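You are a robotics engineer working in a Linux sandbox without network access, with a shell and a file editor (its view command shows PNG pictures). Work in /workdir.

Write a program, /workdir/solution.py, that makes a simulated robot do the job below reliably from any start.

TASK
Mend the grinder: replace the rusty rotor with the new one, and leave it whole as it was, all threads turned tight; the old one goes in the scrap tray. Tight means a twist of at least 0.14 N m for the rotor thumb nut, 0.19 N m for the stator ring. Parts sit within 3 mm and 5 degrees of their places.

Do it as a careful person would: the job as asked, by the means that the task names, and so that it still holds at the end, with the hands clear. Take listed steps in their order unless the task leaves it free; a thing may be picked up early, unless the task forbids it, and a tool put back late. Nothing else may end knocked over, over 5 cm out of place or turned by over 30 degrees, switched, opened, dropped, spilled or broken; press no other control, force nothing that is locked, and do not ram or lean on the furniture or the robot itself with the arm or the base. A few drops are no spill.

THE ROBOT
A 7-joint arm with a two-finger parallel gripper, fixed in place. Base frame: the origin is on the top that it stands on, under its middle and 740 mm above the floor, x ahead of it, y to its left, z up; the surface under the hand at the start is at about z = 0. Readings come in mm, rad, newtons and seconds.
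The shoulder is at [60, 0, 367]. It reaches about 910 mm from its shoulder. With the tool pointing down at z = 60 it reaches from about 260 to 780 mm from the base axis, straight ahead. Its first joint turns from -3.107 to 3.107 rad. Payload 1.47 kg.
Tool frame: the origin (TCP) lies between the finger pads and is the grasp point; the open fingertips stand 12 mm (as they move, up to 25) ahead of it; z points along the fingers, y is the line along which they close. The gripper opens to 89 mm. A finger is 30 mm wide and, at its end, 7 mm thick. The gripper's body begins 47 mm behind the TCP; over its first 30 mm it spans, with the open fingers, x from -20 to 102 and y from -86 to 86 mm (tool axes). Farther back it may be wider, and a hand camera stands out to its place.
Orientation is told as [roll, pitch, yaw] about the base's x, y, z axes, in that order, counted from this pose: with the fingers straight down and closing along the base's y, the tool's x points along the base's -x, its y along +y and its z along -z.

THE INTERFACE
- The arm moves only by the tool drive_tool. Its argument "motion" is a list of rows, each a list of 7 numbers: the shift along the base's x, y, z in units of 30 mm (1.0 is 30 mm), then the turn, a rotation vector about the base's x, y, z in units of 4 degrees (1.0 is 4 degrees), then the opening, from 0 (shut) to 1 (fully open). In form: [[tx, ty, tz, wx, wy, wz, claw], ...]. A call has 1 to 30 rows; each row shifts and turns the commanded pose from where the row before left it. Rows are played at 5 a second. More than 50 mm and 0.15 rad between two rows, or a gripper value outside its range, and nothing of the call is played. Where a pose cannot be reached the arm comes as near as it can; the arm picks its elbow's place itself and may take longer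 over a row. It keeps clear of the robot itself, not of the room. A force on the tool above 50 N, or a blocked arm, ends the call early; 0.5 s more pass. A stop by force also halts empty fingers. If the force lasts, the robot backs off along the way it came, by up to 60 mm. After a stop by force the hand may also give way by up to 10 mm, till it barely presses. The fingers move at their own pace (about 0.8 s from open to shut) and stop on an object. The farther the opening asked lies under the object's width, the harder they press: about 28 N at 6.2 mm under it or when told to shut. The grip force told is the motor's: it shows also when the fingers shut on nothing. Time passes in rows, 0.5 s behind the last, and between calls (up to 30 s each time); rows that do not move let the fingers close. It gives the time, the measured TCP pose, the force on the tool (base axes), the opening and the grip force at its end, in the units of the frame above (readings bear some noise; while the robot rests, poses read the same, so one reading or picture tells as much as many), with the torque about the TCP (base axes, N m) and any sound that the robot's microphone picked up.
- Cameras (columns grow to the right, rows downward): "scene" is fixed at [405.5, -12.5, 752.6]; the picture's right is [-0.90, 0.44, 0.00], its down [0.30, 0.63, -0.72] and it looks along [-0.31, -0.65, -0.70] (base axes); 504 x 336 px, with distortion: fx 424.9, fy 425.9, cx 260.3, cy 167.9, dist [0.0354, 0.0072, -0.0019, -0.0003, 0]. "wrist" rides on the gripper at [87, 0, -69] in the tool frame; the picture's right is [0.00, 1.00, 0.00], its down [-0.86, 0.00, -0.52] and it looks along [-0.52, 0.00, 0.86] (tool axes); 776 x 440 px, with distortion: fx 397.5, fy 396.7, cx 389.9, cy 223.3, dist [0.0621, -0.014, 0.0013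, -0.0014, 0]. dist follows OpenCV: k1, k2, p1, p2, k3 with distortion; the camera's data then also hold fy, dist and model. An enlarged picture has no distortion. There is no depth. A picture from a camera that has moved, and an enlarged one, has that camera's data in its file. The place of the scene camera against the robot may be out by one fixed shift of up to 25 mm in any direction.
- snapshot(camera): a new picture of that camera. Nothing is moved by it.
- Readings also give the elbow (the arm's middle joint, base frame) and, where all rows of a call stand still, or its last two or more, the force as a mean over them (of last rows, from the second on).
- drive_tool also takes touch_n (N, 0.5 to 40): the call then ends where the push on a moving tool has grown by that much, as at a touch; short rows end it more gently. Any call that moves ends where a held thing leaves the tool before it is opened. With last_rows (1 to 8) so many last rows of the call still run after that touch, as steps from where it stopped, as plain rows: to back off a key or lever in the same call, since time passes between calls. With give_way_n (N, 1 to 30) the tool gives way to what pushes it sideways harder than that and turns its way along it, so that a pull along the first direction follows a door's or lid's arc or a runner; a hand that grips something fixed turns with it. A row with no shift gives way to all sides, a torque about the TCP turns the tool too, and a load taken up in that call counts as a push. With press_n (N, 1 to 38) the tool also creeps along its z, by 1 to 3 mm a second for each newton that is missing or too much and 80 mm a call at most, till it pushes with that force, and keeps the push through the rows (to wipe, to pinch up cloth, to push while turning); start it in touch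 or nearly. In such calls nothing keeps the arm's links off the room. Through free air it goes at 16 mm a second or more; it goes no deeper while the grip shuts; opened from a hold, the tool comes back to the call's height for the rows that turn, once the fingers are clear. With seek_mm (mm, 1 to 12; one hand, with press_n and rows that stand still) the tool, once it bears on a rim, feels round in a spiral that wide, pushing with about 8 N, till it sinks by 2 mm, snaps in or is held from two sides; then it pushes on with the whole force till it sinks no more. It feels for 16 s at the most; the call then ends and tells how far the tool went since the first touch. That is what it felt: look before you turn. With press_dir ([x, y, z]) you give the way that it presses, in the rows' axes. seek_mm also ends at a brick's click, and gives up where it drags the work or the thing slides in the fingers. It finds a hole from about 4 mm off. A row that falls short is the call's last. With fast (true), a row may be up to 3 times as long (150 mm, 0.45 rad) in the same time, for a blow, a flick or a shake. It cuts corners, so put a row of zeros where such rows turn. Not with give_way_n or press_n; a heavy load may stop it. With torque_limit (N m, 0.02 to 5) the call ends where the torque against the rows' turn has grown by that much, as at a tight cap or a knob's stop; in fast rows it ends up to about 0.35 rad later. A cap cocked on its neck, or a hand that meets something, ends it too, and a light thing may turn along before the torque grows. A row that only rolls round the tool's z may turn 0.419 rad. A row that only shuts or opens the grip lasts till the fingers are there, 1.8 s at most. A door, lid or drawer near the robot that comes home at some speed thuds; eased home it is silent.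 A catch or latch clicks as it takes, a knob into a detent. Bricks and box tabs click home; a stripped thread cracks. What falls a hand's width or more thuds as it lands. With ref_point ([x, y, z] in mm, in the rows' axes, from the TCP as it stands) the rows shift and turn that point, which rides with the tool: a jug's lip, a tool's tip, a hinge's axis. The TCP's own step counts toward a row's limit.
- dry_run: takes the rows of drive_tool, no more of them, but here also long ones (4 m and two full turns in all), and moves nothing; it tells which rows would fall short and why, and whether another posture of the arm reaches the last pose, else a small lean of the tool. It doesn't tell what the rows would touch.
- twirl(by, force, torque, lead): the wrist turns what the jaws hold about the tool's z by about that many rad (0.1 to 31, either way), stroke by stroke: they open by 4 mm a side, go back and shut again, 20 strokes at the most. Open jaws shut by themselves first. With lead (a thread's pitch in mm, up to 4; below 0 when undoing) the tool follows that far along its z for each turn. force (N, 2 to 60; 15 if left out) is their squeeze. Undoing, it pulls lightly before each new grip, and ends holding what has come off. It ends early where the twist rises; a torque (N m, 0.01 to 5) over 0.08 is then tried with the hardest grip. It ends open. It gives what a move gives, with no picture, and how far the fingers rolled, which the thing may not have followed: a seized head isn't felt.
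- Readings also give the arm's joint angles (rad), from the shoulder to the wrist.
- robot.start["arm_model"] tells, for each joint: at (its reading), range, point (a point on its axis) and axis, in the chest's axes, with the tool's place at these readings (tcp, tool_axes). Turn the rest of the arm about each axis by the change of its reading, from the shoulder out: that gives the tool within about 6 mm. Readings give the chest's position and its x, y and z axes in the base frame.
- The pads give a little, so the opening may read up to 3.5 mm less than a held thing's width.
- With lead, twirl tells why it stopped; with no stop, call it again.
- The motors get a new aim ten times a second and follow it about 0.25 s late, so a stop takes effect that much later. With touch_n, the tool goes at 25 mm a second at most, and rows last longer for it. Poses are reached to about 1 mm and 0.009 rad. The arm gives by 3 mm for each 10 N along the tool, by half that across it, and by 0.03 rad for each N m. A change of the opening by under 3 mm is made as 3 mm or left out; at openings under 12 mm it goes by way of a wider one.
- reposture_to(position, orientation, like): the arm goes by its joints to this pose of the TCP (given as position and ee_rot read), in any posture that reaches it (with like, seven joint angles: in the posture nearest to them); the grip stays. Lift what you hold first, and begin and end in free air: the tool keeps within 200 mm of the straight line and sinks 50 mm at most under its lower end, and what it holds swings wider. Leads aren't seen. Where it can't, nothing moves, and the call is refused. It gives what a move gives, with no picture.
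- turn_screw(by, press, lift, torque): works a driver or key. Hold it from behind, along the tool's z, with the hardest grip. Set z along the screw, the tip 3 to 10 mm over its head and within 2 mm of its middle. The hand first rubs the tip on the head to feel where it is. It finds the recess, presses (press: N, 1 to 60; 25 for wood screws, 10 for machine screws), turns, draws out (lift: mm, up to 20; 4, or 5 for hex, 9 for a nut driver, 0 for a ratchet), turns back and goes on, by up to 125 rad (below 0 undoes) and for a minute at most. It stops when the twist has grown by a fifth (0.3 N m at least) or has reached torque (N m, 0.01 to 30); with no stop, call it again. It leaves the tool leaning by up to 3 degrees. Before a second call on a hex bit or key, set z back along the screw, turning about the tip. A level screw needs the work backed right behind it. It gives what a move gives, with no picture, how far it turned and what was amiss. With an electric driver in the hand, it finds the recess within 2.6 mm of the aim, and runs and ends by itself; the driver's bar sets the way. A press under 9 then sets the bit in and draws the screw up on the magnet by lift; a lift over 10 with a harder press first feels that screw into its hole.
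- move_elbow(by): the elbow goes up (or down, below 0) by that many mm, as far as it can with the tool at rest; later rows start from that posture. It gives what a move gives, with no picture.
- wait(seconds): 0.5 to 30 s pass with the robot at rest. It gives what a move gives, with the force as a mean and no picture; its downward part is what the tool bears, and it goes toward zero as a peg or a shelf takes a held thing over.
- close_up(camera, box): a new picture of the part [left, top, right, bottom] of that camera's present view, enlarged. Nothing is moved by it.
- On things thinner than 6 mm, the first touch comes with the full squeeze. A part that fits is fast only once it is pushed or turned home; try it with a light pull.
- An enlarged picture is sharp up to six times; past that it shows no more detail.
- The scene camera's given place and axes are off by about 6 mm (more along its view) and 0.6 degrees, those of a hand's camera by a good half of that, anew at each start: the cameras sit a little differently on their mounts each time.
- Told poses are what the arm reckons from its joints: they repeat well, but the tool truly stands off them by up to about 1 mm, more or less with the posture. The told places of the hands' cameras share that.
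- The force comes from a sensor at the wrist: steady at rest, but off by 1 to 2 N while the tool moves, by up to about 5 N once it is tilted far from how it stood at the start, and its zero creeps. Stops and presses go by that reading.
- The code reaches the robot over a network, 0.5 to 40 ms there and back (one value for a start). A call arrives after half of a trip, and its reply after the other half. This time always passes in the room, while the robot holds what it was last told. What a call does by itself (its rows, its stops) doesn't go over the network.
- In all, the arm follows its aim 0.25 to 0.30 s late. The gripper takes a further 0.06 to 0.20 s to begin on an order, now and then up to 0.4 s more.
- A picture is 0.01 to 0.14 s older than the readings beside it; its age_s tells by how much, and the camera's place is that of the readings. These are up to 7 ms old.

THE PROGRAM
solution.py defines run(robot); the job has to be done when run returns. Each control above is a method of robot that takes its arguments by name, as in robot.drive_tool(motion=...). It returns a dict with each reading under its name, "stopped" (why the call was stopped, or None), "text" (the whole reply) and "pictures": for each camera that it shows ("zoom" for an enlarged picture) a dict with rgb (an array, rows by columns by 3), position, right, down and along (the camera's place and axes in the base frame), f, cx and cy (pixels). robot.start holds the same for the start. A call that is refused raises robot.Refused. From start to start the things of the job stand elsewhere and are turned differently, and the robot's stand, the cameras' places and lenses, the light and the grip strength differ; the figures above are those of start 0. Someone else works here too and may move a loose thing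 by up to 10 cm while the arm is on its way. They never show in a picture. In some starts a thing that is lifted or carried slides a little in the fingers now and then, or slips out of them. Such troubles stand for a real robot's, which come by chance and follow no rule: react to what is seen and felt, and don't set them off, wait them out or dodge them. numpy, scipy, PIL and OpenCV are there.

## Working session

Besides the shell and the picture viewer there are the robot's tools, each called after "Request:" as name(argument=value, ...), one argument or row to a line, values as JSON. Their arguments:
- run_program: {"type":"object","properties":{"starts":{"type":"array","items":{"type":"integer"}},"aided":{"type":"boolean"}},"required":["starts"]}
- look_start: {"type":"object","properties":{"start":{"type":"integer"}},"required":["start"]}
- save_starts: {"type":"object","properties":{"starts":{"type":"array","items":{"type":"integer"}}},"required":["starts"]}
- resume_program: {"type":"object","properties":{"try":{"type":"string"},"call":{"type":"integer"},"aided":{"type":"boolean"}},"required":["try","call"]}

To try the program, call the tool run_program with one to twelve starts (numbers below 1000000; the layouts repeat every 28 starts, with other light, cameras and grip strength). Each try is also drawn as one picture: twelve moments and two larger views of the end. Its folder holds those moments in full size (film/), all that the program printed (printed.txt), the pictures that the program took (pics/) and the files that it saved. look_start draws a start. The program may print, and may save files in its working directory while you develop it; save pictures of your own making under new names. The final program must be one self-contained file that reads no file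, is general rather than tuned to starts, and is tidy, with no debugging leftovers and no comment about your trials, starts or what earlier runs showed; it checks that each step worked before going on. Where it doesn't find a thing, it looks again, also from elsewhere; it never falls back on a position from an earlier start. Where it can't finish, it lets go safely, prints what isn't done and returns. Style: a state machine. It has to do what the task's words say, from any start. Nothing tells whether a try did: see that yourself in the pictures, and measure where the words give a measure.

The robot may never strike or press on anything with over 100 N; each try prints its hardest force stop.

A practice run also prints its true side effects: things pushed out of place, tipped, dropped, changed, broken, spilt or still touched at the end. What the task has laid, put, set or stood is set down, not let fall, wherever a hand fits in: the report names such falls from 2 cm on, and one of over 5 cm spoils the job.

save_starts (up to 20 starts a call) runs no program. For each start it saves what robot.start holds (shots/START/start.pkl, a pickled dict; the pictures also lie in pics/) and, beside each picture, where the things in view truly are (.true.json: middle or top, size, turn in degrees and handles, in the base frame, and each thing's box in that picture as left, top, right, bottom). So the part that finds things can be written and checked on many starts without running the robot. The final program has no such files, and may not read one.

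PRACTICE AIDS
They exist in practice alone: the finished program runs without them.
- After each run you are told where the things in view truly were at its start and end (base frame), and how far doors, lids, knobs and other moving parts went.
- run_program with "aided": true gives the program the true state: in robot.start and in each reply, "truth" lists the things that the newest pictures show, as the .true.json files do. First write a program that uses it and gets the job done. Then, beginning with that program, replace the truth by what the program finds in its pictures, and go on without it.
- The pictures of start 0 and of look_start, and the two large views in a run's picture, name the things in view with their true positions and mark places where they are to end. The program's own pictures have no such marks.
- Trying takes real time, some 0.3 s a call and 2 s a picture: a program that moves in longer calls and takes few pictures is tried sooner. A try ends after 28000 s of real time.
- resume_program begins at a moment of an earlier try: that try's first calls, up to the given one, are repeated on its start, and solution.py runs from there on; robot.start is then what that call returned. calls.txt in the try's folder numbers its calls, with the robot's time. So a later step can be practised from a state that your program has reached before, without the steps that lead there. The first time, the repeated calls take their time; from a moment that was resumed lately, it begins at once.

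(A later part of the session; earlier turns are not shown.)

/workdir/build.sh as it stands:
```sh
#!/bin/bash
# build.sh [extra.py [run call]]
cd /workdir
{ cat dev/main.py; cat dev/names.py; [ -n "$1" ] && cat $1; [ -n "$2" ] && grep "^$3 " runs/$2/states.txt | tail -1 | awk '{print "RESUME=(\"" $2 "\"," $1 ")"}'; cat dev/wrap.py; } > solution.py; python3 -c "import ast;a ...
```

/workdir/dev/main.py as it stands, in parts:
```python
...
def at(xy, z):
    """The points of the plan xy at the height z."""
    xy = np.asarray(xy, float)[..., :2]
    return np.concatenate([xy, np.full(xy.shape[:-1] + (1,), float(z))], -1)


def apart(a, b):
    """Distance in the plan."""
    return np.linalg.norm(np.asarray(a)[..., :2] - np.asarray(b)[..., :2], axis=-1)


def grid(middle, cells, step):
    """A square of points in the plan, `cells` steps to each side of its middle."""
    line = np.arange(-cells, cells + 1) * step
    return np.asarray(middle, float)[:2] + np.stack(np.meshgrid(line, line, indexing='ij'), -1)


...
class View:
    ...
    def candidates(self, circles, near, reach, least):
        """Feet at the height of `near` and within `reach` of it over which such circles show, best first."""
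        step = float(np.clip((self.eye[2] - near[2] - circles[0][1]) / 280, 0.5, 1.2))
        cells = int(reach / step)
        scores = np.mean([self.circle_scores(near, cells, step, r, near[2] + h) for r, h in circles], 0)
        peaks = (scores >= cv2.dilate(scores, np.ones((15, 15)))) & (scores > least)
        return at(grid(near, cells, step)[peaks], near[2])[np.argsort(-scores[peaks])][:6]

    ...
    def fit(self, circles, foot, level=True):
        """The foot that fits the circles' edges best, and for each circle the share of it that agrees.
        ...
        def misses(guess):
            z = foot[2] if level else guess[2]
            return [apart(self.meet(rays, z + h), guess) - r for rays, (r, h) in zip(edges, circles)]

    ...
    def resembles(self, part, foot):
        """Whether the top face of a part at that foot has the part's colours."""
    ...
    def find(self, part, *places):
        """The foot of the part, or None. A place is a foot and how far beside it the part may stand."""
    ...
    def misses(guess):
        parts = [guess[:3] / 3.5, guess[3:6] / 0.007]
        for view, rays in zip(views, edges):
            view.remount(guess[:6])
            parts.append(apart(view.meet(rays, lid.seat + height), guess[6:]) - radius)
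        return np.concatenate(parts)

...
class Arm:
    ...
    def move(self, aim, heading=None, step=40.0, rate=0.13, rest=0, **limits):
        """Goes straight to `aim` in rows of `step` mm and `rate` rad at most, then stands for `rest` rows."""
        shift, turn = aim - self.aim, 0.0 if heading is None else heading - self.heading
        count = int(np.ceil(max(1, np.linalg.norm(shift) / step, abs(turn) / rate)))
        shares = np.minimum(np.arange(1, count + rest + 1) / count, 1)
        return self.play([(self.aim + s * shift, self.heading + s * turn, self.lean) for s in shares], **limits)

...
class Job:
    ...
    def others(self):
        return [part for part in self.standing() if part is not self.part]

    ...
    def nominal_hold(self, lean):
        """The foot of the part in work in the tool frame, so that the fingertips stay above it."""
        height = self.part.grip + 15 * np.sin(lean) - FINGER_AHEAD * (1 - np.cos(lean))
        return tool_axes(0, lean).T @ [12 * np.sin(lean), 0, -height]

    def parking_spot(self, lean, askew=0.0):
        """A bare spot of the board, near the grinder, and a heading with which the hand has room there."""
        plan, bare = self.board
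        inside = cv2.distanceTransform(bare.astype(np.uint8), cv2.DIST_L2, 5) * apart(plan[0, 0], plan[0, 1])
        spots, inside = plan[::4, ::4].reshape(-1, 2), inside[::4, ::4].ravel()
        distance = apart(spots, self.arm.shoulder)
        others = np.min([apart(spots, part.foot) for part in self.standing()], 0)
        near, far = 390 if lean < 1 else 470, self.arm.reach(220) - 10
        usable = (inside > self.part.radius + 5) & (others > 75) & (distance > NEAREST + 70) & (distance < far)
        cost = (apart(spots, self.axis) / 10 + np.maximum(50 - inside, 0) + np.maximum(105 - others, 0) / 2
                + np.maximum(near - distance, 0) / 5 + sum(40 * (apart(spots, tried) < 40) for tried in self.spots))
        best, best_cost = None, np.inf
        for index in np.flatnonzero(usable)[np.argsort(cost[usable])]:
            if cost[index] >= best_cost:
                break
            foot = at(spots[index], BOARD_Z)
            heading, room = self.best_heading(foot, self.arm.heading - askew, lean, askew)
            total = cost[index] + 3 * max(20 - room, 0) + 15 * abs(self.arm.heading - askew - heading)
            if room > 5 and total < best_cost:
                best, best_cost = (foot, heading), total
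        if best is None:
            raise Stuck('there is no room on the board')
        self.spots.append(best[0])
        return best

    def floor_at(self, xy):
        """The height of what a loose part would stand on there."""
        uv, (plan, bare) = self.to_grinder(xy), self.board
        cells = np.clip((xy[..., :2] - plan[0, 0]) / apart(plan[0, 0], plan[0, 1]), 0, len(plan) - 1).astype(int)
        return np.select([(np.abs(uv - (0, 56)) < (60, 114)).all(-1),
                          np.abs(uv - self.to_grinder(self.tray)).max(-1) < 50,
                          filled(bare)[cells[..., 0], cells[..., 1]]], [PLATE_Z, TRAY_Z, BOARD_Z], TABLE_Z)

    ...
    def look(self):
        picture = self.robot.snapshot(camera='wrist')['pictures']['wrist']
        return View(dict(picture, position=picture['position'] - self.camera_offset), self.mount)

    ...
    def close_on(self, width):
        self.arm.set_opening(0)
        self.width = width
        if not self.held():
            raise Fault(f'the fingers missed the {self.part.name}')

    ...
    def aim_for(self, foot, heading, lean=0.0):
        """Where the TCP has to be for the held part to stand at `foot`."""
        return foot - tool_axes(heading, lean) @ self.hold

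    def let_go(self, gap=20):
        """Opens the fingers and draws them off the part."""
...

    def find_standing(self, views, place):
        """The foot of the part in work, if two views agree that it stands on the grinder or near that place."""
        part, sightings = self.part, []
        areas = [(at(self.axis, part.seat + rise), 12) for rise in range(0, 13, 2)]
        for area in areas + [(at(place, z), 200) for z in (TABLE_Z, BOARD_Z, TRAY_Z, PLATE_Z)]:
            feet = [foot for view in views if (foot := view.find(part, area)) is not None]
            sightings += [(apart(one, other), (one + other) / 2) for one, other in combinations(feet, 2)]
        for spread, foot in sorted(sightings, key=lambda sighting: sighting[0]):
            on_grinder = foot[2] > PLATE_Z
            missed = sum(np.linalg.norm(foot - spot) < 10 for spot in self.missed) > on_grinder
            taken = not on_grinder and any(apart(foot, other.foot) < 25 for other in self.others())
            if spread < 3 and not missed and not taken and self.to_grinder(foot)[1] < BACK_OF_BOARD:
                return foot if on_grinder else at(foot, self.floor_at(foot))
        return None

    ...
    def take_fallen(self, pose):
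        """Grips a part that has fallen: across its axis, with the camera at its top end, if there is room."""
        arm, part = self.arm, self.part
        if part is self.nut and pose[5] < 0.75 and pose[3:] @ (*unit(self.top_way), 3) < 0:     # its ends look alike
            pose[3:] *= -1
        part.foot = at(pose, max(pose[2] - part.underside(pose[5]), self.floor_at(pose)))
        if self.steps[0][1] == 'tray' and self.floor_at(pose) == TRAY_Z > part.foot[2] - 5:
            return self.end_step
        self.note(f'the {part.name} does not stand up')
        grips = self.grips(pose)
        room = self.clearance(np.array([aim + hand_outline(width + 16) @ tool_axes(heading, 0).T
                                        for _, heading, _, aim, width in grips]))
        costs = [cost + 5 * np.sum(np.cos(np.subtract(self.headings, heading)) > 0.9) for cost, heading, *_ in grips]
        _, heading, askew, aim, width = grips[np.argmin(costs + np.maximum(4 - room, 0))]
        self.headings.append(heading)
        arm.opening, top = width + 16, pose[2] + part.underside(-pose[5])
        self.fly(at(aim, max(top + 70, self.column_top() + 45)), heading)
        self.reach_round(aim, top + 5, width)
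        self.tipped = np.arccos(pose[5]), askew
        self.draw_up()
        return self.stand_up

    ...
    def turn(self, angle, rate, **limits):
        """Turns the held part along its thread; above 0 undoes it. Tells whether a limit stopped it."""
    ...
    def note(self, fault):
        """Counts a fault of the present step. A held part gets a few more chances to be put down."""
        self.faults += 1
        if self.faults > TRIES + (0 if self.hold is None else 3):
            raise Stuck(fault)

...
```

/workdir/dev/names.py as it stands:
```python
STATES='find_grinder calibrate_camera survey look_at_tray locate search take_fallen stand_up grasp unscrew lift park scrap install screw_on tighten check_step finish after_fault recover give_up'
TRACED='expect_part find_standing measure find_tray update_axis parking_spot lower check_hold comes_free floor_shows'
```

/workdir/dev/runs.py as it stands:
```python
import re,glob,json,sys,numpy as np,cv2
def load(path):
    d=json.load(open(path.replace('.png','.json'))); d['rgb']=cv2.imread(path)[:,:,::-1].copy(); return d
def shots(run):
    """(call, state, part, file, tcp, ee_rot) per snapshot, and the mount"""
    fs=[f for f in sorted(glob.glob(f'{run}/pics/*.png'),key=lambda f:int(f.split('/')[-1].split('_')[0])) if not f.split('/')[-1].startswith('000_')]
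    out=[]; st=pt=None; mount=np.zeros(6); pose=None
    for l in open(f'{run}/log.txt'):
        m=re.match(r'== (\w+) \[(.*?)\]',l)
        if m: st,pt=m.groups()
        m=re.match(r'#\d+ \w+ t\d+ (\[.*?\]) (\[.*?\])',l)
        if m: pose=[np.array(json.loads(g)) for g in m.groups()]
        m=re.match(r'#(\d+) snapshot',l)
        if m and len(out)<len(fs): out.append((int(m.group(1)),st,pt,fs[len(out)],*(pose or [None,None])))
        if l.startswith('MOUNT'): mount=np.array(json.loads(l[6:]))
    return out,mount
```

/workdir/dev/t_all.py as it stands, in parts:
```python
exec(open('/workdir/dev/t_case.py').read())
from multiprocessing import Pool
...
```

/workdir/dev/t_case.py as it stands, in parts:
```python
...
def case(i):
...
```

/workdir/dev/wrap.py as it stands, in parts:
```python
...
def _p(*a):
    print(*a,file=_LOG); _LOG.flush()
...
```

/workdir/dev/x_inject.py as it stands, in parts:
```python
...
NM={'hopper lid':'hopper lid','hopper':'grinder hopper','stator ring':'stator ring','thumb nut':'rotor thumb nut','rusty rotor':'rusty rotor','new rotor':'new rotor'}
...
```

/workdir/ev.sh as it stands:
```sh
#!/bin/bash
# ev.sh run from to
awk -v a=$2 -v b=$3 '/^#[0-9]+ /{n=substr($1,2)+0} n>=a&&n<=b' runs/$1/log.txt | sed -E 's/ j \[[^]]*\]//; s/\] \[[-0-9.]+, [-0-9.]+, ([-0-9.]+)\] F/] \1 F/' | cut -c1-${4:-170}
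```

Request:
run_program(
  starts=[15,18,19,20],
  aided=true,
)

```text
start 15: the program ran to its end; ended at 1237 s after 759 calls; force stops 0; side effects: none; picture: runs/033_start15/film.png
truly, at the start (base frame, mm): new rotor middle [245.0, -277.0, 21.0], turned -130.0 degrees; grinder hopper middle [280.0, -475.0, 134.0], turned 90.0 degrees; hopper lid middle [280.0, -475.0, 165.0], turned 90.0 degrees; stator ring middle [280.0, -475.0, 89.0], turned 90.0 degrees; scrap top [255.0, -745.0, 13.0], turned 90.0 degrees
truly, at the end (base frame, mm): grinder hopper middle [280.0, -476.0, 134.0], turned 91.0 degrees; hopper lid middle [280.0, -476.0, 165.0], turned -120.0 degrees; stator ring middle [280.0, -475.0, 89.0], turned 15.0 degrees; rusty rotor middle [251.0, -728.0, 25.0], turned 104.0 degrees; scrap top [255.0, -745.0, 13.0], turned 90.0 degrees; colloid grinder middle [223.0, -482.0, 56.0], turned 90.0 degrees; grinder kit board middle [235.0, -475.0, 5.0], turned 90.0 degrees; scrap tray middle [255.0, -745.0, 22.0], turned 90.0 degrees
The grinder is whole and tight with its new rotor; the rusty one lies in the scrap tray.
t 1236 new rotor#386:the fingers met something on their way round ; thumb nut#464:the thumb nut is upside down and slides over ; stator ring#586:the fingers missed the stator ring

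start 18: the program ran to its end; ended at 927 s after 466 calls; force stops 0; side effects: wc stator on the floor; picture: runs/033_start18/film.png
truly, at the start (base frame, mm): new rotor middle [238.0, -295.0, 21.0], turned 71.0 degrees; grinder hopper middle [280.0, -475.0, 134.0], turned 90.0 degrees; hopper lid middle [280.0, -475.0, 165.0], turned 90.0 degrees; stator ring middle [280.0, -475.0, 89.0], turned 90.0 degrees; scrap top [255.0, -745.0, 13.0], turned 90.0 degrees; colloid grinder middle [223.0, -482.0, 56.0], turned 90.0 degrees; grinder kit board middle [235.0, -475.0, 5.0], turned 90.0 degrees
truly, at the end (base frame, mm): new rotor middle [238.0, -295.0, 21.0], turned 71.0 degrees; grinder hopper middle [320.0, -371.0, 34.0], turned -171.0 degrees; hopper lid middle [288.0, -627.0, 22.0], turned 83.0 degrees; rotor thumb nut middle [280.0, -475.0, 100.0], turned 90.0 degrees; rusty rotor middle [280.0, -475.0, 81.0], turned 90.0 degrees; scrap top [255.0, -745.0, 13.0], turned 90.0 degrees; scrap tray middle [255.0, -745.0, 22.0], turned 90.0 degrees; colloid grinder middle [223.0, -482.0, 56.0], turned 90.0 degrees; grinder kit board middle [235.0, -475.0, 5.0], turned 90.0 degrees; grinder leaflet middle [-84.0, -514.0, 133.0], turned 81.0 degrees
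Not finished: the stator ring was not found. Still to do: stator ring to the board; thumb nut to the board; rusty rotor to the tray; new rotor to the grinder; thumb nut to the grinder; stator ring to the grinder; hopper to the grinder; hopper lid to the grinder
t 928 hopper lid#67:stopped in row 6: the held thing left the too; hopper lid#118:the fingers missed the hopper lid; hopper lid#140:stopped in row 19: the held thing left the to; hopper#241:stopped in row 1

start 19: the program ran to its end; ended at 810 s after 416 calls; force stops 0; side effects: none; picture: runs/033_start19/film.png
truly, at the start (base frame, mm): new rotor middle [366.0, 57.0, 21.0], turned 152.0 degrees; grinder hopper middle [534.0, -67.0, 134.0], turned 135.0 degrees; hopper lid middle [534.0, -67.0, 165.0], turned 135.0 degrees; stator ring middle [534.0, -67.0, 89.0], turned 135.0 degrees; scrap top [707.0, -276.0, 13.0], turned 135.0 degrees; colloid grinder middle [499.0, -112.0, 56.0], turned 135.0 degrees; grinder kit board middle [502.0, -99.0, 5.0], turned 135.0 degrees
truly, at the end (base frame, mm): new rotor middle [366.0, 57.0, 21.0], turned 152.0 degrees; grinder hopper middle [534.0, -66.0, 134.0], turned 135.0 degrees; hopper lid middle [367.0, 166.0, 22.0], turned -127.0 degrees; stator ring middle [534.0, -67.0, 89.0], turned 135.0 degrees; scrap top [707.0, -276.0, 13.0], turned 135.0 degrees; colloid grinder middle [499.0, -112.0, 56.0], turned 135.0 degrees
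Not finished: the hopper lid does not stand up. Still to do: hopper lid to the board; hopper to the board; stator ring to the board; thumb nut to the board; rusty rotor to the tray; new rotor to the grinder; thumb nut to the grinder; stator ring to the grinder; hopper to the grinder; hopper lid to the grinder
t 810 hopper lid#415:the hopper lid does not stand up

start 20: the program ran to its end; ended at 490 s after 272 calls; force stops 0; side effects: none; picture: runs/033_start20/film.png
truly, at the start (base frame, mm): new rotor middle [419.0, 25.0, 21.0], turned 100.0 degrees; grinder hopper middle [640.0, -103.0, 134.0], turned 135.0 degrees; hopper lid middle [640.0, -103.0, 165.0], turned 135.0 degrees; stator ring middle [640.0, -103.0, 89.0], turned 135.0 degrees; scrap top [813.0, -311.0, 13.0], turned 135.0 degrees; colloid grinder middle [605.0, -148.0, 56.0], turned 135.0 degrees
truly, at the end (base frame, mm): new rotor middle [419.0, 25.0, 21.0], turned 100.0 degrees; grinder hopper middle [549.0, 52.0, 34.0], turned 130.0 degrees; hopper lid middle [680.0, -223.0, 22.0], turned 131.0 degrees; rotor thumb nut middle [373.0, -221.0, 12.0], turned 124.0 degrees; stator ring middle [473.0, -95.0, 39.0], turned 40.0 degrees; rusty rotor middle [640.0, -103.0, 81.0], turned 135.0 degrees; scrap top [813.0, -311.0, 13.0], turned 135.0 degrees; colloid grinder middle [605.0, -148.0, 56.0], turned 135.0 degrees; grinder kit board middle [608.0, -134.0, 5.0], turned 135.0 degrees; scrap tray middle [813.0, -311.0, 22.0], turned 135.0 degrees
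Not finished: the thumb nut was not found. Still to do: thumb nut to the board; rusty rotor to the tray; new rotor to the grinder; thumb nut to the grinder; stator ring to the grinder; hopper to the grinder; hopper lid to the grinder
t 490 thumb nut#271:the thumb nut was not found
```

```bash
cd /workdir && grep -h DROP runs/033_start{18,19,20}/log.txt; ./ev.sh 033_start18 58 68 150 | grep -v -E "settle|best_" | cut -c1-150; echo ...; ./ev.sh 033_start18 230 242 150 | grep -v -E "settle|best_"; echo; awk '/== take_fallen/{print substr($0,1,90)} /parking_spot/{print} /^ +~ hopper lid/{l=$0} /== search/{print substr(l,1,70)}' runs/033_start19/log.txt | head -16
```

```text
DROP hopper lid from [-76. -26.] 172 to [-156.  -44.] 24.0 tilt 142
DROP hopper from [-92.  74.] 117 to [-111.   95.] 37.0 tilt 54
DROP stator ring from [77. 81.] 117 to [114.  52.] 38.0 tilt 90
DROP hopper lid from [-69.  19.] 172 to [-101.   37.] 22.0 tilt 0
DROP stator ring from [55. 29.] 120 to [143.  16.] 37.0 tilt 90
DROP thumb nut from [29.  3.] 116 to [218. 251.] 12.0 tilt 90
#58 dr26 t79 [354.0, -615.1, 209.3] -2.666 F [-0.1, -0.5, -0.2] Tz 0.0 w 37.6 0 
#59 dr2 t80 [354.3, -614.6, 209.1] -2.666 F [0.05, -0.2, -0.27] Tz 0.0 w 37.6 0 
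#60 snapshot wrist 
== take_fallen [hopper lid] [323.64, -628.05, 21.75, -0.21, 0.57, -0.79]
#61 dr10 t84 [324.9, -631.2, 206.4] -1.459 F [0.1, -0.2, -0.2] Tz 0.01 w 75.6 0 
#62 dr2 t84 [325.1, -630.9, 204.0] -1.463 F [0.1, -0.2, -0.2] Tz 0.0 w 75.6 0 
#63 dr3 t86 [324.8, -630.3, 89.9] -1.463 F [0.3, -0.3, -0.3] Tz 0.0 w 75.6 0 
#64 dr10 t89 [324.6, -630.5, 37.1] -1.463 F [-0.1, -0.4, -0.2] Tz 0.01 w 75.6 0 
#65 dr1 t90 [324.6, -630.5, 37.2] -1.463 F [-0.08, -0.27, -0.13] Tz 0.0 w 58.1 28 
#66 dr2 t91 [324.7, -631.1, 45.5] -1.463 F [0.1, -0.5, -0.8] Tz 0.01 w 58.1 27 
      ~ hopper lid [324.0, -630.0, 32.0] tilt 142 yaw -86.0 rel [-0.7, 1.1, -13.5]
== stand_up [hopper lid]
   . parking_spot 1.30 0.00 -> ([335.95, -322.25, 9.0], -2.06) 
#67 dr30 t94 [324.9, -628.8, 125.4] -1.485 F [0.1, -0.3, -0.2] Tz 0.0 w 2.3 2 stopped in row 6: the held thing left the tool;M
      ~ hopper lid [286.0, -627.0, 24.0] tilt 142 yaw -26.0 rel [-38.9, 1.8, -101.4]
== after_fault [hopper lid] stopped in row 6: the held thing left the tool; the commanded pose is now the measured one
== recover [hopper lid]
#68 dr1 t96 [324.8, -628.8, 125.3] -1.485 F [0.3, -0.3, -0.1] Tz 0.0 w 79.2 0 
...
#230 mo t403 [372.7, -288.8, 250.3] -2.293 F [-0.2, 0.0, 0.2] Tz 0.0 w 78.5 0 out of reach, approached as far as the arm can: row 1
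#231 dr14 t406 [336.0, -317.6, 166.3] 2.281 F [-0.3, 0.0, 0.5] Tz 0.01 w 78.5 0 
#232 dr2 t407 [335.5, -317.9, 134.9] 2.284 F [-0.2, 0.1, 0.4] Tz 0.01 w 78.5 0 
#233 dr2 t408 [336.2, -316.9, 133.6] 2.284 F [-0.1, -0.1, 0.4] Tz 0.01 w 78.5 0 
#234 snapshot wrist 
   . expect_part . 30 -> [335.76, -317.2, 9.0] 
== grasp [hopper]
#235 dr1 t409 [335.5, -317.0, 95.9] 2.283 F [-0.1, 0.1, 0.3] Tz 0.0 w 78.5 0 
#236 dr8 t412 [335.9, -317.0, 57.7] 2.284 F [-0.3, 0.0, 0.6] Tz 0.01 w 78.5 0 
#237 dr1 t413 [335.7, -317.1, 57.8] 2.284 F [-0.38, 0.1, 0.49] Tz 0.0 w 56.1 28 
#238 snapshot wrist 
   . measure ((27.15, 50.40), (28.75, 50.40)) [335.64, -317.03, 8.8] -> [336.12, -316.94, 9.07] 
   . check_hold -> . [0.25, -0.0, 48.73]
== lift [hopper]
#239 dr2 t414 [335.9, -316.0, 65.5] 2.284 F [-0.4, -0.2, -1.1] Tz 0.01 w 56.1 28 
      ~ grinder hopper [336.0, -317.0, 42.0] tilt 0 yaw 175.0 rel [0.1, -1.0, -23.5]
== park [hopper]
   . parking_spot 0.00 -> ([175.95, -642.25, 9.0], -0.89) 
#240 dr30 t422 [244.2, -564.5, 157.1] 2.258 F [-0.2, -0.1, -1.1] Tz 0.01 w 56.1 28 
      ~ grinder hopper [245.0, -565.0, 134.0] tilt 0 yaw 174.0 rel [0.8, -0.5, -23.1]
#241 dr11 t425 [176.8, -641.1, 86.0] 2.246 F [-0.1, 0.0, 0.2] Tz 0.01 w 42.2 2 stopped in row 11: the held thing left the tool;M
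      ~ grinder hopper [176.0, -641.0, 34.0] tilt 0 yaw 174.0 rel [-0.8, 0.1, -52.0]
== after_fault [hopper] stopped in row 11: the held thing left the tool; the commanded pose is now the measured one
== recover [hopper]
#242 dr1 t427 [175.8, -641.9, 85.7] 2.246 F [-0.2, 0.2, 0.0] Tz 0.01 w 78.5 0 

   . parking_spot 0.00 -> ([588.06, -186.14, 9.0], -0.14) 
      ~ hopper lid [576.0, -164.0, 22.0] tilt 0 yaw -161.0 rel [8.6, -
== take_fallen [hopper lid] [574.77, -162.25, 19.6, 0.0, 0.0, 1.0]
   . parking_spot 0.00 0.00 -> ([636.06, -138.14, 9.0], -0.34) 
      ~ hopper lid [637.0, -141.0, 22.0] tilt 0 yaw -163.0 rel [1.4, -
== take_fallen [hopper lid] [635.56, -139.14, 20.09, 0.02, 0.0, 1.0]
   . parking_spot 0.00 0.00 -> ([556.06, -218.14, 9.0], -0.81) 
      ~ hopper lid [557.0, -221.0, 22.0] tilt 0 yaw -162.0 rel [1.4, -
== take_fallen [hopper lid] [555.99, -218.84, 19.48, 0.0, 0.0, 1.0]
   . parking_spot 0.00 0.00 -> ([636.06, -186.14, 9.0], -1.31) 
      ~ hopper lid [636.0, -188.0, 22.0] tilt 0 yaw -163.0 rel [0.8, -
== take_fallen [hopper lid] [634.96, -185.54, 19.4, 0.04, -0.02, 1.0]
   . parking_spot 0.00 0.00 -> ([460.06, 69.86, 9.0], 0.27) 
      ~ hopper lid [462.0, 69.0, 22.0] tilt 0 yaw -164.0 rel [2.2, -1.
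== take_fallen [hopper lid] [460.06, 69.86, 19.77, -0.02, 0.0, 1.0]
   . parking_spot 0.00 0.00 -> ([556.06, -266.14, 9.0], 0.81) 
```

```bash
cd /workdir && awk '/DROP stator/{f=1} f' runs/033_start18/log.txt | grep -E "~ stator|^== |parking|stopped|^#.* re " | cut -c1-150 | head -40; grep -n "find_standing" runs/033_start19/log.txt | head -3; awk '/DROP stator/{f=1} f' runs/033_start15/log.txt | grep -B12 -m1 "fingers missed" | cut -c1-170 | sed -E 's/ j \[[^]]*\]//'
```

```text
== after_fault [stator ring] drop
== recover [stator ring]
== search [stator ring]
== take_fallen [stator ring] [227.59, -360.44, 37.8, 0.15, 0.99, 0.04]
      ~ stator ring [228.0, -360.0, 37.0] tilt 90 yaw 171.0 rel [0.3, 0.9, -8.9]
      ~ stator ring [228.0, -360.0, 45.0] tilt 90 yaw 171.0 rel [0.4, 0.3, -8.1]
== stand_up [stator ring]
   . parking_spot 1.30 0.00 -> ([335.95, -274.25, 9.0], -1.78) 
      ~ stator ring [313.0, -295.0, 88.0] tilt 90 yaw 39.0 rel [1.1, -0.8, -9.0]
      ~ stator ring [338.0, -264.0, 65.0] tilt 90 yaw -12.0 rel [-0.1, -1.2, -8.4]
      ~ stator ring [337.0, -272.0, 77.0] tilt 16 yaw 28.0 rel [-1.8, -8.7, -1.4]
#390 dr19 t727 [338.5, -263.9, 47.2] [-0.003, 1.297, 1.352] F [-0.3, -0.3, -4.0] Tz 0.06 j [1.3, 1.7, -0.8, 2.4, 0.6, 0.5, 1.8] w 56.4 28 stopped in r
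      ~ stator ring [337.0, -272.0, 46.0] tilt 16 yaw 28.0 rel [-1.5, -8.1, -1.2]
      ~ stator ring [339.0, -263.0, 39.0] tilt 0 yaw 30.0 rel [0.6, 0.9, -8.2]
== search [stator ring]
#395 re t736 [423.3, -343.6, 380.8] [0.0, 0.0, 2.386] F [-0.3, -0.5, -0.4] Tz 0.0 j [-0.7, 0.1, -0.1, 1.8, 0.0, 1.3, -0.0] w 77.9 0 
== locate [stator ring]
== grasp [stator ring]
== lift [stator ring]
      ~ stator ring [339.0, -263.0, 48.0] tilt 0 yaw 30.0 rel [0.8, -0.1, -10.0]
== park [stator ring]
   . parking_spot 0.00 -> ([143.95, -658.25, 9.0], 0.36) 
#414 dr30 t766 [323.2, -395.4, 112.9] [-0.005, 0.005, -2.466] F [-0.1, -0.2, -0.6] Tz 0.0 j [-0.8, 0.4, -0.2, 2.2, 0.2, 0.5, -1.8] w 4.3 2 stopped in 
      ~ stator ring [481.0, -219.0, -2.0] tilt 36 yaw 118.0 rel [157.8, 176.4, -114.9]
== after_fault [stator ring] stopped in row 15: the held thing left the tool; the commanded pose is now the measured one
== recover [stator ring]
      ~ stator ring [976.0, 117.0, -697.0] tilt 30 yaw 70.0 rel [652.3, 512.3, -810.2]
      ~ stator ring [958.0, 91.0, -709.0] tilt 1 yaw -17.0 rel [634.4, 486.9, -867.0]
== search [stator ring]
      ~ stator ring [959.0, 91.0, -710.0] tilt 0 yaw -17.0 rel [636.4, 486.0, -960.5]
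== give_up [stator ring] the stator ring was not found
EVENTS ['hopper lid#67:stopped in row 6: the held thing left the too', 'hopper lid#118:the fingers missed the hopper lid', 'hopper lid#140:stopped in 
84:   . find_standing (., ., .) [566.27, -128.65] -> None 
134:   . find_standing (., ., .) [636.06, -138.14] -> None 
183:   . find_standing (., ., .) [562.49, -211.94] -> None 
== locate [stator ring]
#581 dr16 t960 [175.2, -355.5, 154.7] [0.0, -0.002, -1.991] F [0.0, -0.3, -0.1] Tz 0.0 w 77.6 0 
#582 dr2 t961 [175.2, -355.4, 144.5] [0.0, 0.0, -1.993] F [0.1, -0.3, 0.5] Tz 0.0 w 77.6 0 
   . settle 1 [0.17, 0.06, 0.5]
#583 snapshot wrist 
   . expect_part . 30 -> [174.99, -355.67, 9.0] 
== grasp [stator ring]
#584 dr1 t962 [175.7, -355.8, 106.4] [-0.001, 0.0, -1.991] F [-0.4, -0.2, 0.6] Tz 0.0 w 77.6 0 
      ~ stator ring [224.0, -361.0, 39.0] tilt 0 yaw 36.0 rel [48.3, -5.2, -67.4]
#585 dr11 t965 [175.2, -355.7, 49.5] [0.0, -0.001, -1.993] F [0.0, 0.0, 0.3] Tz 0.0 w 77.6 0 
      ~ stator ring [257.0, -365.0, 39.0] tilt 0 yaw 36.0 rel [81.8, -9.3, -10.5]
#586 dr1 t966 [175.2, -355.5, 49.3] [0.0, 0.0, -1.993] F [0.01, -0.11, 0.28] Tz 0.01 w 0.0 23 
== after_fault [stator ring] the fingers missed the stator ring
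```

```bash
cd /workdir && python3 dev/t_set.py 033_start19 033_start15 | head -3 && python3 - <<'EOF'
exec(open('/workdir/dev/t_case.py').read())
for i in (0,2,4):
    c,vs,job,part=case(i)
    for z in (0,9,13):
        print(z,[None if (f:=v.find(part,(at(c['truth'][0],z),200))) is None else (f-c['truth'][0])[:2].round(1).tolist() for v in vs])
    for v in vs:
        f,sh=v.fit(part.circles,v.candidates(part.circles,at(c['truth'][0],9),20,0.2)[0]); print((f-c['truth'][0]).round(1),sh,v.resembles(part,f),end=' ')
    print()
print(c['mount'],c['off'])
EOF
```

```text
0 033_start19 [47, 51, 55] hopper lid 63866 ([576.0, -164.0, 22.0], 0.0, '-161.0') 05, 1.0]) 3.8s
1 033_start19 [58, 61, 65] hopper lid 1079 ([576.0, -164.0, 22.0], 0.0, '-161.0') .0, 1.0]) 1.1s
2 033_start19 [80, 83, 86] hopper lid 70708 ([637.0, -141.0, 22.0], 0.0, '-163.0') 02, 1.0]) 4.1s
0 [None, None, [-2.8, -1.0]]
9 [[0.3, 2.9], [-1.0, -1.0], [-3.1, 3.6]]
13 [[2.3, 3.3], [-2.1, -2.7], [-3.2, 6.3]]
[  0.3   2.9 -13. ] [1.] True [ -1.  -1. -13.] [1.] True [ -3.1   3.6 -13. ] [0.80555556] True 
0 [None, None, None]
9 [[0.8, 2.8], [-0.8, -0.9], [-2.9, 3.2]]
13 [[2.1, 1.9], [-1.0, -1.9], [-2.9, 5.4]]
[  0.8   2.8 -13. ] [0.98611111] True [ -0.8  -0.9 -13. ] [0.97222222] True [ -2.9   3.2 -13. ] [0.98611111] True 
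0 [None, None, [-5.1, 0.0]]
9 [[1.1, 3.1], [-0.7, -0.4], [-2.6, 4.0]]
13 [[2.4, 1.9], [-1.2, -2.4], [-1.7, 5.0]]
[  1.1   3.1 -13. ] [1.] True [ -0.7  -0.4 -13. ] [1.] True [ -2.6   4.  -13. ] [0.91666667] True 
[ 3.42142018e+00  4.87713997e+00 -1.07805218e+00  5.37970495e-03
 -1.38678344e-02  3.49051914e-03] [0.56365929 0.70359995 0.        ]
```

```bash
cd /workdir && python3 - <<'EOF'
s=open('dev/main.py').read()
def rep(a,b,n=1):
    global s
    assert s.count(a)==n,(a,s.count(a)); s=s.replace(a,b)
rep("if spread < 3 and not missed","if spread < 6 and not missed")
rep("""        self.note(f'the {part.name} does not stand up')
""","""        self.note(f'the {part.name} does not stand up')
        if pose[5] > 0.99 and part.foot[2] < self.floor_at(pose) + 4 and not self.misses(part.foot):
            part.foot[2] = self.floor_at(pose)
            return self.locate
""")
rep("""            missed = sum(np.linalg.norm(foot - spot) < 10 for spot in self.missed) > on_grinder
""","""            missed = self.misses(foot) > on_grinder
""")
rep("    def find_standing(",'''    def misses(self, foot):
        return sum(np.linalg.norm(foot - spot) < 10 for spot in self.missed)

    def find_standing(''')
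rep("def grid(middle",'''def off_line(points, start, end):
    """Distance in the plan from the straight way between start and end."""
    points, start, end = (np.asarray(p)[..., :2] for p in (points, start, end))
    way = end - start
    share = np.clip(np.sum((points - start) * way, -1) / (np.sum(way * way, -1) + 1e-6), 0, 1)
    return apart(points, start + share[..., None] * way)


def grid(middle''')
rep("""        best, best_cost = None, np.inf
""","""        for other in self.others():     # a part is better not carried over another one
            cost += 12 * (off_line(other.foot, self.axis, spots) < self.part.radius + other.radius + 10)
        for end in (self.tray, self.new_rotor.foot):
            cost += 12 * (off_line(spots, self.axis, end) < self.part.radius + self.new_rotor.radius + 10)
        best, best_cost = None, np.inf
""")
open('dev/main.py','w').write(s)
EOF
./build.sh
```

```text
(no output)
```

Request:
run_program(
  starts=[15,16,18,19,20,21],
  aided=true,
)

```text
start 15: the program ran to its end; ended at 504 s after 335 calls; force stops 0; side effects: none; picture: runs/034_start15/film.png
truly, at the start (base frame, mm): new rotor middle [245.0, -277.0, 21.0], turned -130.0 degrees; grinder hopper middle [280.0, -475.0, 134.0], turned 90.0 degrees; hopper lid middle [280.0, -475.0, 165.0], turned 90.0 degrees; stator ring middle [280.0, -475.0, 89.0], turned 90.0 degrees; scrap top [255.0, -745.0, 13.0], turned 90.0 degrees
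truly, at the end (base frame, mm): grinder hopper middle [280.0, -475.0, 134.0], turned 90.0 degrees; hopper lid middle [281.0, -474.0, 165.0], turned 90.0 degrees; stator ring middle [280.0, -475.0, 89.0], turned 162.0 degrees; rusty rotor middle [252.0, -729.0, 25.0], turned 81.0 degrees; scrap top [255.0, -745.0, 13.0], turned 90.0 degrees; colloid grinder middle [223.0, -482.0, 56.0], turned 90.0 degrees; grinder kit board middle [235.0, -475.0, 5.0], turned 90.0 degrees; scrap tray middle [255.0, -745.0, 22.0], turned 90.0 degrees
The grinder is whole and tight with its new rotor; the rusty one lies in the scrap tray.
t 504

start 16: the program ran to its end; ended at 503 s after 341 calls; force stops 0; side effects: none; picture: runs/034_start16/film.png
truly, at the start (base frame, mm): new rotor middle [323.0, 362.0, 21.0], turned 5.0 degrees; grinder hopper middle [425.0, 330.0, 134.0], turned 180.0 degrees; hopper lid middle [425.0, 330.0, 165.0], turned 180.0 degrees; stator ring middle [425.0, 330.0, 89.0], turned 180.0 degrees; scrap top [695.0, 305.0, 13.0], turned 180.0 degrees; grinder leaflet middle [460.0, -32.0, 133.0], turned -173.0 degrees; colloid grinder middle [432.0, 273.0, 56.0], turned 180.0 degrees; grinder kit board middle [425.0, 285.0, 5.0], turned 180.0 degrees
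truly, at the end (base frame, mm): grinder hopper middle [425.0, 330.0, 134.0], turned 179.0 degrees; hopper lid middle [425.0, 331.0, 165.0], turned -180.0 degrees; stator ring middle [425.0, 330.0, 89.0], turned -105.0 degrees; rusty rotor middle [695.0, 304.0, 25.0], turned 163.0 degrees; scrap top [695.0, 305.0, 13.0], turned 180.0 degrees; colloid grinder middle [432.0, 273.0, 56.0], turned -180.0 degrees; grinder kit board middle [425.0, 285.0, 5.0], turned 180.0 degrees; scrap tray middle [695.0, 305.0, 22.0], turned 180.0 degrees; grinder leaflet middle [460.0, -32.0, 133.0], turned -173.0 degrees
The grinder is whole and tight with its new rotor; the rusty one lies in the scrap tray.
t 503

start 18: the program ran to its end; ended at 548 s after 362 calls; force stops 0; side effects: none; picture: runs/034_start18/film.png
truly, at the start (base frame, mm): new rotor middle [238.0, -295.0, 21.0], turned 71.0 degrees; grinder hopper middle [280.0, -475.0, 134.0], turned 90.0 degrees; hopper lid middle [280.0, -475.0, 165.0], turned 90.0 degrees; stator ring middle [280.0, -475.0, 89.0], turned 90.0 degrees; scrap top [255.0, -745.0, 13.0], turned 90.0 degrees; colloid grinder middle [223.0, -482.0, 56.0], turned 90.0 degrees; grinder kit board middle [235.0, -475.0, 5.0], turned 90.0 degrees
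truly, at the end (base frame, mm): grinder hopper middle [279.0, -474.0, 134.0], turned 90.0 degrees; hopper lid middle [279.0, -474.0, 165.0], turned 90.0 degrees; stator ring middle [280.0, -475.0, 89.0], turned 162.0 degrees; rusty rotor middle [252.0, -728.0, 25.0], turned 82.0 degrees; scrap top [255.0, -745.0, 13.0], turned 90.0 degrees; colloid grinder middle [223.0, -482.0, 56.0], turned 90.0 degrees; grinder kit board middle [235.0, -475.0, 5.0], turned 90.0 degrees; scrap tray middle [255.0, -745.0, 22.0], turned 90.0 degrees; grinder leaflet middle [-84.0, -514.0, 133.0], turned 81.0 degrees
The grinder is whole and tight with its new rotor; the rusty one lies in the scrap tray.
t 548 thumb nut#148:stopped in row 5: the held thing left the too

start 19: the program ran to its end; ended at 530 s after 336 calls; force stops 0; side effects: none; picture: runs/034_start19/film.png
truly, at the start (base frame, mm): new rotor middle [366.0, 57.0, 21.0], turned 152.0 degrees; grinder hopper middle [534.0, -67.0, 134.0], turned 135.0 degrees; hopper lid middle [534.0, -67.0, 165.0], turned 135.0 degrees; stator ring middle [534.0, -67.0, 89.0], turned 135.0 degrees; scrap top [707.0, -276.0, 13.0], turned 135.0 degrees; colloid grinder middle [499.0, -112.0, 56.0], turned 135.0 degrees; grinder kit board middle [502.0, -99.0, 5.0], turned 135.0 degrees
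truly, at the end (base frame, mm): grinder hopper middle [533.0, -68.0, 134.0], turned 135.0 degrees; hopper lid middle [533.0, -68.0, 165.0], turned 135.0 degrees; stator ring middle [533.0, -67.0, 89.0], turned -156.0 degrees; rusty rotor middle [707.0, -274.0, 25.0], turned 120.0 degrees; scrap top [707.0, -276.0, 13.0], turned 135.0 degrees; colloid grinder middle [498.0, -112.0, 56.0], turned 135.0 degrees; grinder kit board middle [502.0, -99.0, 5.0], turned 135.0 degrees; scrap tray middle [707.0, -276.0, 22.0], turned 135.0 degrees; grinder leaflet middle [369.0, -388.0, 133.0], turned 148.0 degrees
The grinder is whole and tight with its new rotor; the rusty one lies in the scrap tray.
t 530

start 20: the program ran to its end; ended at 539 s after 353 calls; force stops 0; side effects: none; picture: runs/034_start20/film.png
truly, at the start (base frame, mm): new rotor middle [419.0, 25.0, 21.0], turned 100.0 degrees; grinder hopper middle [640.0, -103.0, 134.0], turned 135.0 degrees; hopper lid middle [640.0, -103.0, 165.0], turned 135.0 degrees; stator ring middle [640.0, -103.0, 89.0], turned 135.0 degrees; scrap top [813.0, -311.0, 13.0], turned 135.0 degrees; colloid grinder middle [605.0, -148.0, 56.0], turned 135.0 degrees
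truly, at the end (base frame, mm): grinder hopper middle [640.0, -103.0, 134.0], turned 135.0 degrees; hopper lid middle [640.0, -103.0, 165.0], turned 135.0 degrees; stator ring middle [640.0, -102.0, 89.0], turned -157.0 degrees; rusty rotor middle [795.0, -306.0, 25.0], turned 124.0 degrees; scrap top [813.0, -311.0, 13.0], turned 135.0 degrees; colloid grinder middle [605.0, -148.0, 56.0], turned 135.0 degrees; grinder kit board middle [608.0, -134.0, 5.0], turned 135.0 degrees; scrap tray middle [813.0, -311.0, 22.0], turned 135.0 degrees
The grinder is whole and tight with its new rotor; the rusty one lies in the scrap tray.
t 539 new rotor#184:the fingers missed the new rotor

start 21: the program ran to its end; ended at 570 s after 370 calls; force stops 0; side effects: none; picture: runs/034_start21/film.png
truly, at the start (base frame, mm): new rotor middle [11.0, 596.0, 21.0], turned 152.0 degrees; grinder hopper middle [180.0, 569.0, 134.0], turned 135.0 degrees; hopper lid middle [180.0, 569.0, 165.0], turned 135.0 degrees; stator ring middle [180.0, 569.0, 89.0], turned 135.0 degrees; scrap top [354.0, 361.0, 13.0], turned 135.0 degrees; scrap tray middle [354.0, 361.0, 22.0], turned 135.0 degrees
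truly, at the end (base frame, mm): grinder hopper middle [180.0, 569.0, 134.0], turned 135.0 degrees; hopper lid middle [181.0, 569.0, 165.0], turned 135.0 degrees; stator ring middle [180.0, 569.0, 89.0], turned -152.0 degrees; rusty rotor middle [353.0, 360.0, 25.0], turned 95.0 degrees; scrap top [354.0, 361.0, 13.0], turned 135.0 degrees; colloid grinder middle [145.0, 524.0, 56.0], turned 135.0 degrees; grinder kit board middle [149.0, 537.0, 5.0], turned 135.0 degrees; scrap tray middle [354.0, 361.0, 22.0], turned 135.0 degrees; grinder leaflet middle [-135.0, 395.0, 133.0], turned 136.0 degrees
The grinder is whole and tight with its new rotor; the rusty one lies in the scrap tray.
t 570 thumb nut#200:the fingers missed the thumb nut
```

View /workdir/runs/034_start18/film.png

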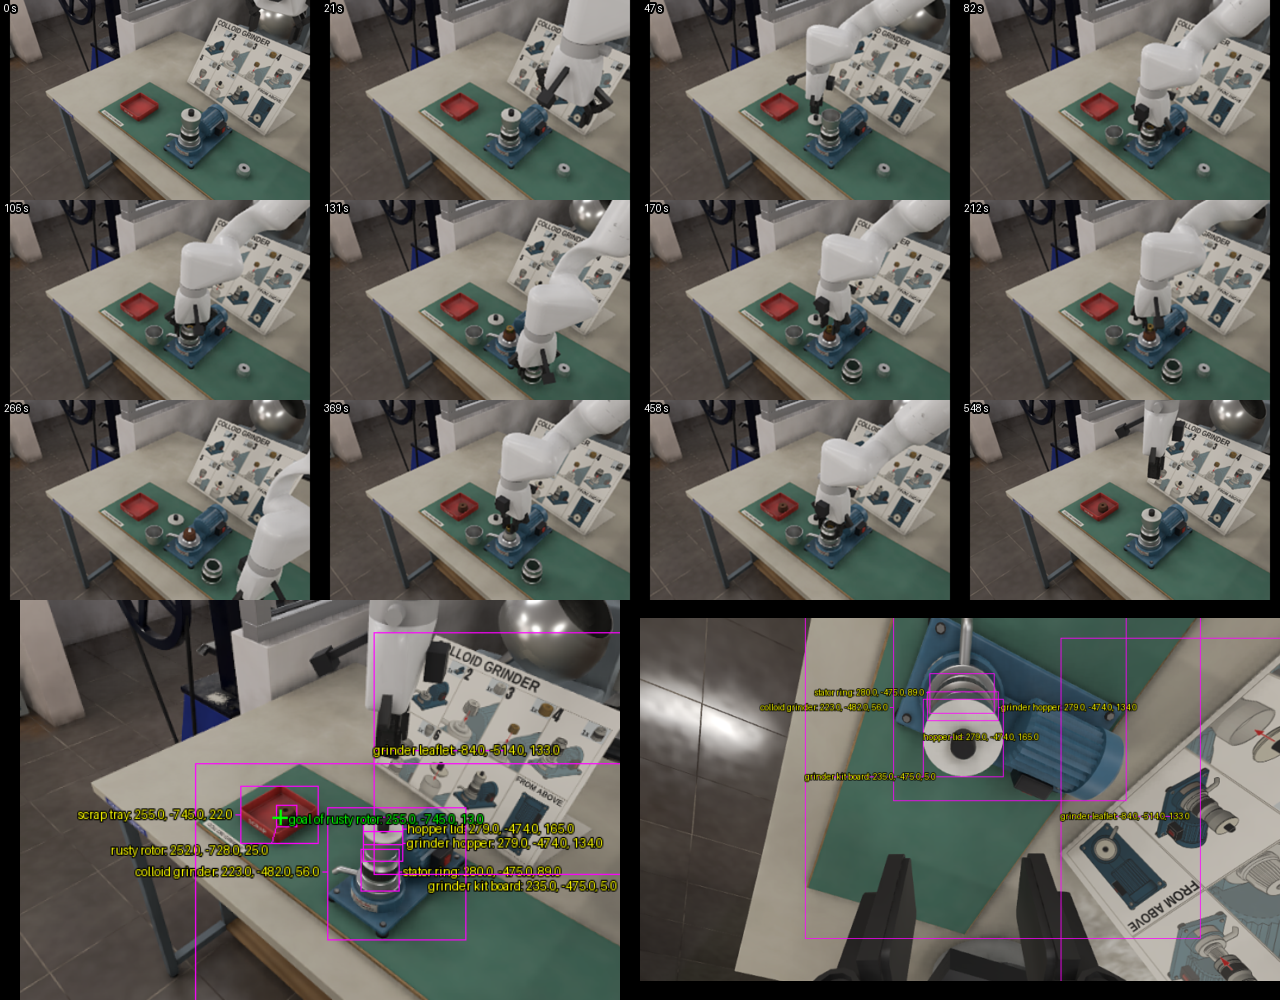

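```bash
cd /workdir && cat dev/lay.py | head -20; ls shots | head -40 | tr '\n' ' '; awk '/^== scrap/{f=1} /^== check_step/{if(f)exit} f' runs/034_start20/log.txt | cut -c1-200
```

```text
import json,pickle,numpy as np
def layout(n):
    T={}
    for c in('scene','wrist'):
        for t in json.load(open(f'shots/{n}/pics/000_{c}.true.json'))['things']: T[t['name']]=t
    return T
if __name__=='__main__':
  for n in range(28):
    T=layout(n); s=pickle.load(open(f'shots/{n}/start.pkl','rb'))
    G=np.array(T['hopper lid']['centre'][:2]); y=np.radians(T['hopper lid']['yaw']); M=np.array([[np.cos(y),np.sin(y)],[-np.sin(y),np.cos(y)]])
    uv=lambda p:np.round(M@(np.array(p[:2])-G)).astype(int).tolist()
    r=lambda p:int(np.hypot(p[0]-60,p[1]))
    N=T.get('new rotor',{}).get('centre')
    L=T.get('grinder leaflet')
    print(n,'G',G.astype(int).tolist(),'r',r(G),'az',int(np.degrees(np.arctan2(G[1],G[0]-60))),'sh',uv([60,0]),'N',N and (uv(N),r(N)),'tray',uv(T['scrap']['top']),r(T['scrap']['top']),'leaf',L and (uv(L['centre']),int(L['yaw']-np.degrees(y))),'tcp',np.round(s['position']).astype(int).tolist(),'j7 %.1f'%s['joint angles'][6], 'rot',s['ee_rot'], s['pictures']['wrist']['rgb'].shape[:2], s['pictures']['wrist']['f'])
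0 1 10 11 12 13 14 15 16 17 18 19 2 20 21 22 23 24 25 26 27 3 4 5 6 7 8 9 == scrap [rusty rotor]
#169 dr19 t260 [793.6, -304.5, 82.3] [0.002, 0.449, 2.749] F [-0.5, 0.8, -2.3] Tz -0.01 j [-0.3, 1.3, -0.2, 0.9, 0.3, 0.5, -0.1] w 39.6 28 
      ~ rusty rotor [800.0, -307.0, 68.0] tilt 26 yaw 120.0 rel [6.4, -2.5, -14.3]
#170 snapshot wrist 
   . floor_shows . (-20, 12, 0.30) [794.18, -304.57, 13.0] (35, 45) -> True 
#171 dr5 t261 [793.8, -304.9, 55.4] [0.002, 0.449, 2.749] F [-0.4, 0.4, -2.4] Tz 0.02 j [-0.3, 1.3, -0.2, 0.9, 0.3, 0.5, -0.1] w 39.6 27 
      ~ rusty rotor [800.0, -307.0, 41.0] tilt 26 yaw 120.0 rel [6.2, -2.1, -14.4]
#172 dr10 t264 [793.7, -304.5, 46.3] [0.002, 0.447, 2.749] F [-0.9, 0.3, -1.7] Tz 0.02 j [-0.3, 1.4, -0.2, 0.8, 0.3, 0.5, -0.1] w 39.6 28 stopped in row 10: touch
      ~ rusty rotor [800.0, -307.0, 32.0] tilt 23 yaw 120.0 rel [6.3, -2.5, -14.3]
   . lower 47.14 -> -0.84 
#173 dr1 t265 [793.7, -304.6, 47.2] [0.002, 0.447, 2.749] F [-0.77, 0.48, -0.94] Tz 0.01 j [-0.3, 1.4, -0.2, 0.8, 0.3, 0.5, -0.1] w 51.2 0 
      ~ rusty rotor [795.0, -306.0, 25.0] tilt 0 yaw 124.0 rel [1.3, -1.4, -22.2]
#174 dr3 t266 [793.8, -304.3, 91.5] [0.002, 0.447, 2.749] F [-0.5, 0.6, -0.8] Tz 0.0 j [-0.3, 1.2, -0.2, 0.9, 0.3, 0.5, -0.1] w 51.2 0 
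```

```bash
cd /workdir && cat > dev/x_tight.py <<'EOF'
# practice experiment: how much twist does it take to move the tightened part, onward and back?
def PRE(job):
    arm=job.arm; check=job.check_step; NM={'stator ring':'stator ring','thumb nut':'rotor thumb nut'}
    def f():
        part,goal=job.steps[0]
        if part.pitch and goal=='grinder':
            arm.move(at(job.axis,part.seat+part.grip+45)); job.hold=job.nominal_hold(0); arm.move(job.aim_for(part.foot,arm.heading),step=6,rest=1); job.close_on(part.width)
            job.look(); rows=[]
            t0=job.robot.wait(seconds=0.5)['ft_torque'][2]; h0=arm.heading
            for d in [-0.01]*7+[0.07]+[0.01]*9:
                job.turn(d,0.04); job.look()
                rows.append('%.2f:%.3f/%s'%(arm.heading-h0,arm.now['ft_torque'][2]-t0,job.robot.T[NM[part.name]]['yaw']))
            _p('TIGHT',part.name,*rows)
            job.turn(-0.9,0.04,torque_limit=1.6*part.twist); job.let_go(); part.foot=at(job.axis,part.seat)
        return check()
    job.check_step=f
EOF
cut -d' ' -f1 runs/034_start19/states.txt | tr '\n' ' '; awk '/^== tighten/{f=1} /^== check_step/{f=0} f' runs/034_start19/log.txt | sed -E 's/ j \[[^]]*\]//' | cut -c1-170
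```

```text
28 44 62 98 156 177 195 257 301 318 335 == tighten [thumb nut]
#250 dr1 t394 [532.0, -65.7, 119.9] [-0.002, 0.002, -2.791] F [0.3, 0.3, -0.1] Tz 0.01 w 35.6 0 
#251 dr2 t395 [531.9, -65.9, 120.8] [-0.002, 0.002, -2.774] F [0.4, 0.1, -0.1] Tz 0.0 w 35.6 0 
   . settle 1 [0.35, -0.23, -0.2]
#252 dr1 t396 [531.9, -65.9, 120.8] [-0.002, 0.002, -2.774] F [0.28, 0.1, -0.1] Tz -0.01 w 23.0 28 
#253 dr23 t397 [531.9, -65.9, 120.8] [-0.002, 0.002, -2.817] F [-0.1, 0.6, -0.1] Tz -0.21 w 23.0 28 stopped in row 3: the torque grew by the amount asked;M
#254 dr1 t398 [531.8, -65.9, 120.7] [-0.001, 0.002, -2.808] F [0.1, 0.3, -0.3] Tz 0.01 w 43.6 0 
#255 dr3 t400 [531.5, -65.9, 166.1] [0.0, 0.002, -2.808] F [0.2, 0.4, -0.5] Tz 0.0 w 43.6 0 
== tighten [stator ring]
#293 dr1 t480 [532.3, -65.7, 98.3] [0.002, 0.002, 2.3] F [0.0, 0.5, 0.6] Tz -0.01 w 68.8 0 
#294 dr4 t481 [531.1, -65.1, 99.3] [0.004, 0.002, -2.766] F [0.2, 0.2, 0.4] Tz 0.0 w 68.8 0 
#295 dr2 t482 [532.0, -66.8, 98.1] [0.004, 0.002, -2.77] F [0.0, 0.3, 0.3] Tz 0.0 w 68.8 0 
   . settle 2 [0.24, -0.77, -0.9]
#296 dr1 t484 [531.6, -65.5, 98.3] [0.002, 0.002, -2.768] F [-1.23, 2.05, 0.9] Tz -0.08 w 57.6 28 
      ~ colloid grinder [498.0, -112.0, 56.0] tilt 0 yaw 135.0 rel [-33.6, -46.5, -42.3]
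#297 dr23 t485 [531.6, -65.5, 98.2] [0.002, 0.0, -2.808] F [-0.2, 1.7, 0.1] Tz -0.28 w 57.6 27 stopped in row 3: the torque grew by the amount asked;M
#298 dr1 t486 [531.6, -65.5, 98.2] [0.002, 0.0, -2.8] F [0.0, 0.3, 0.2] Tz 0.01 w 77.0 0 
#299 dr3 t487 [531.4, -65.7, 143.7] [0.002, 0.0, -2.8] F [0.1, 0.4, 0.0] Tz -0.01 w 77.8 0 
```

```bash
cd /workdir && ./build.sh dev/x_tight.py 034_start19 195
```

```text
(no output)
```

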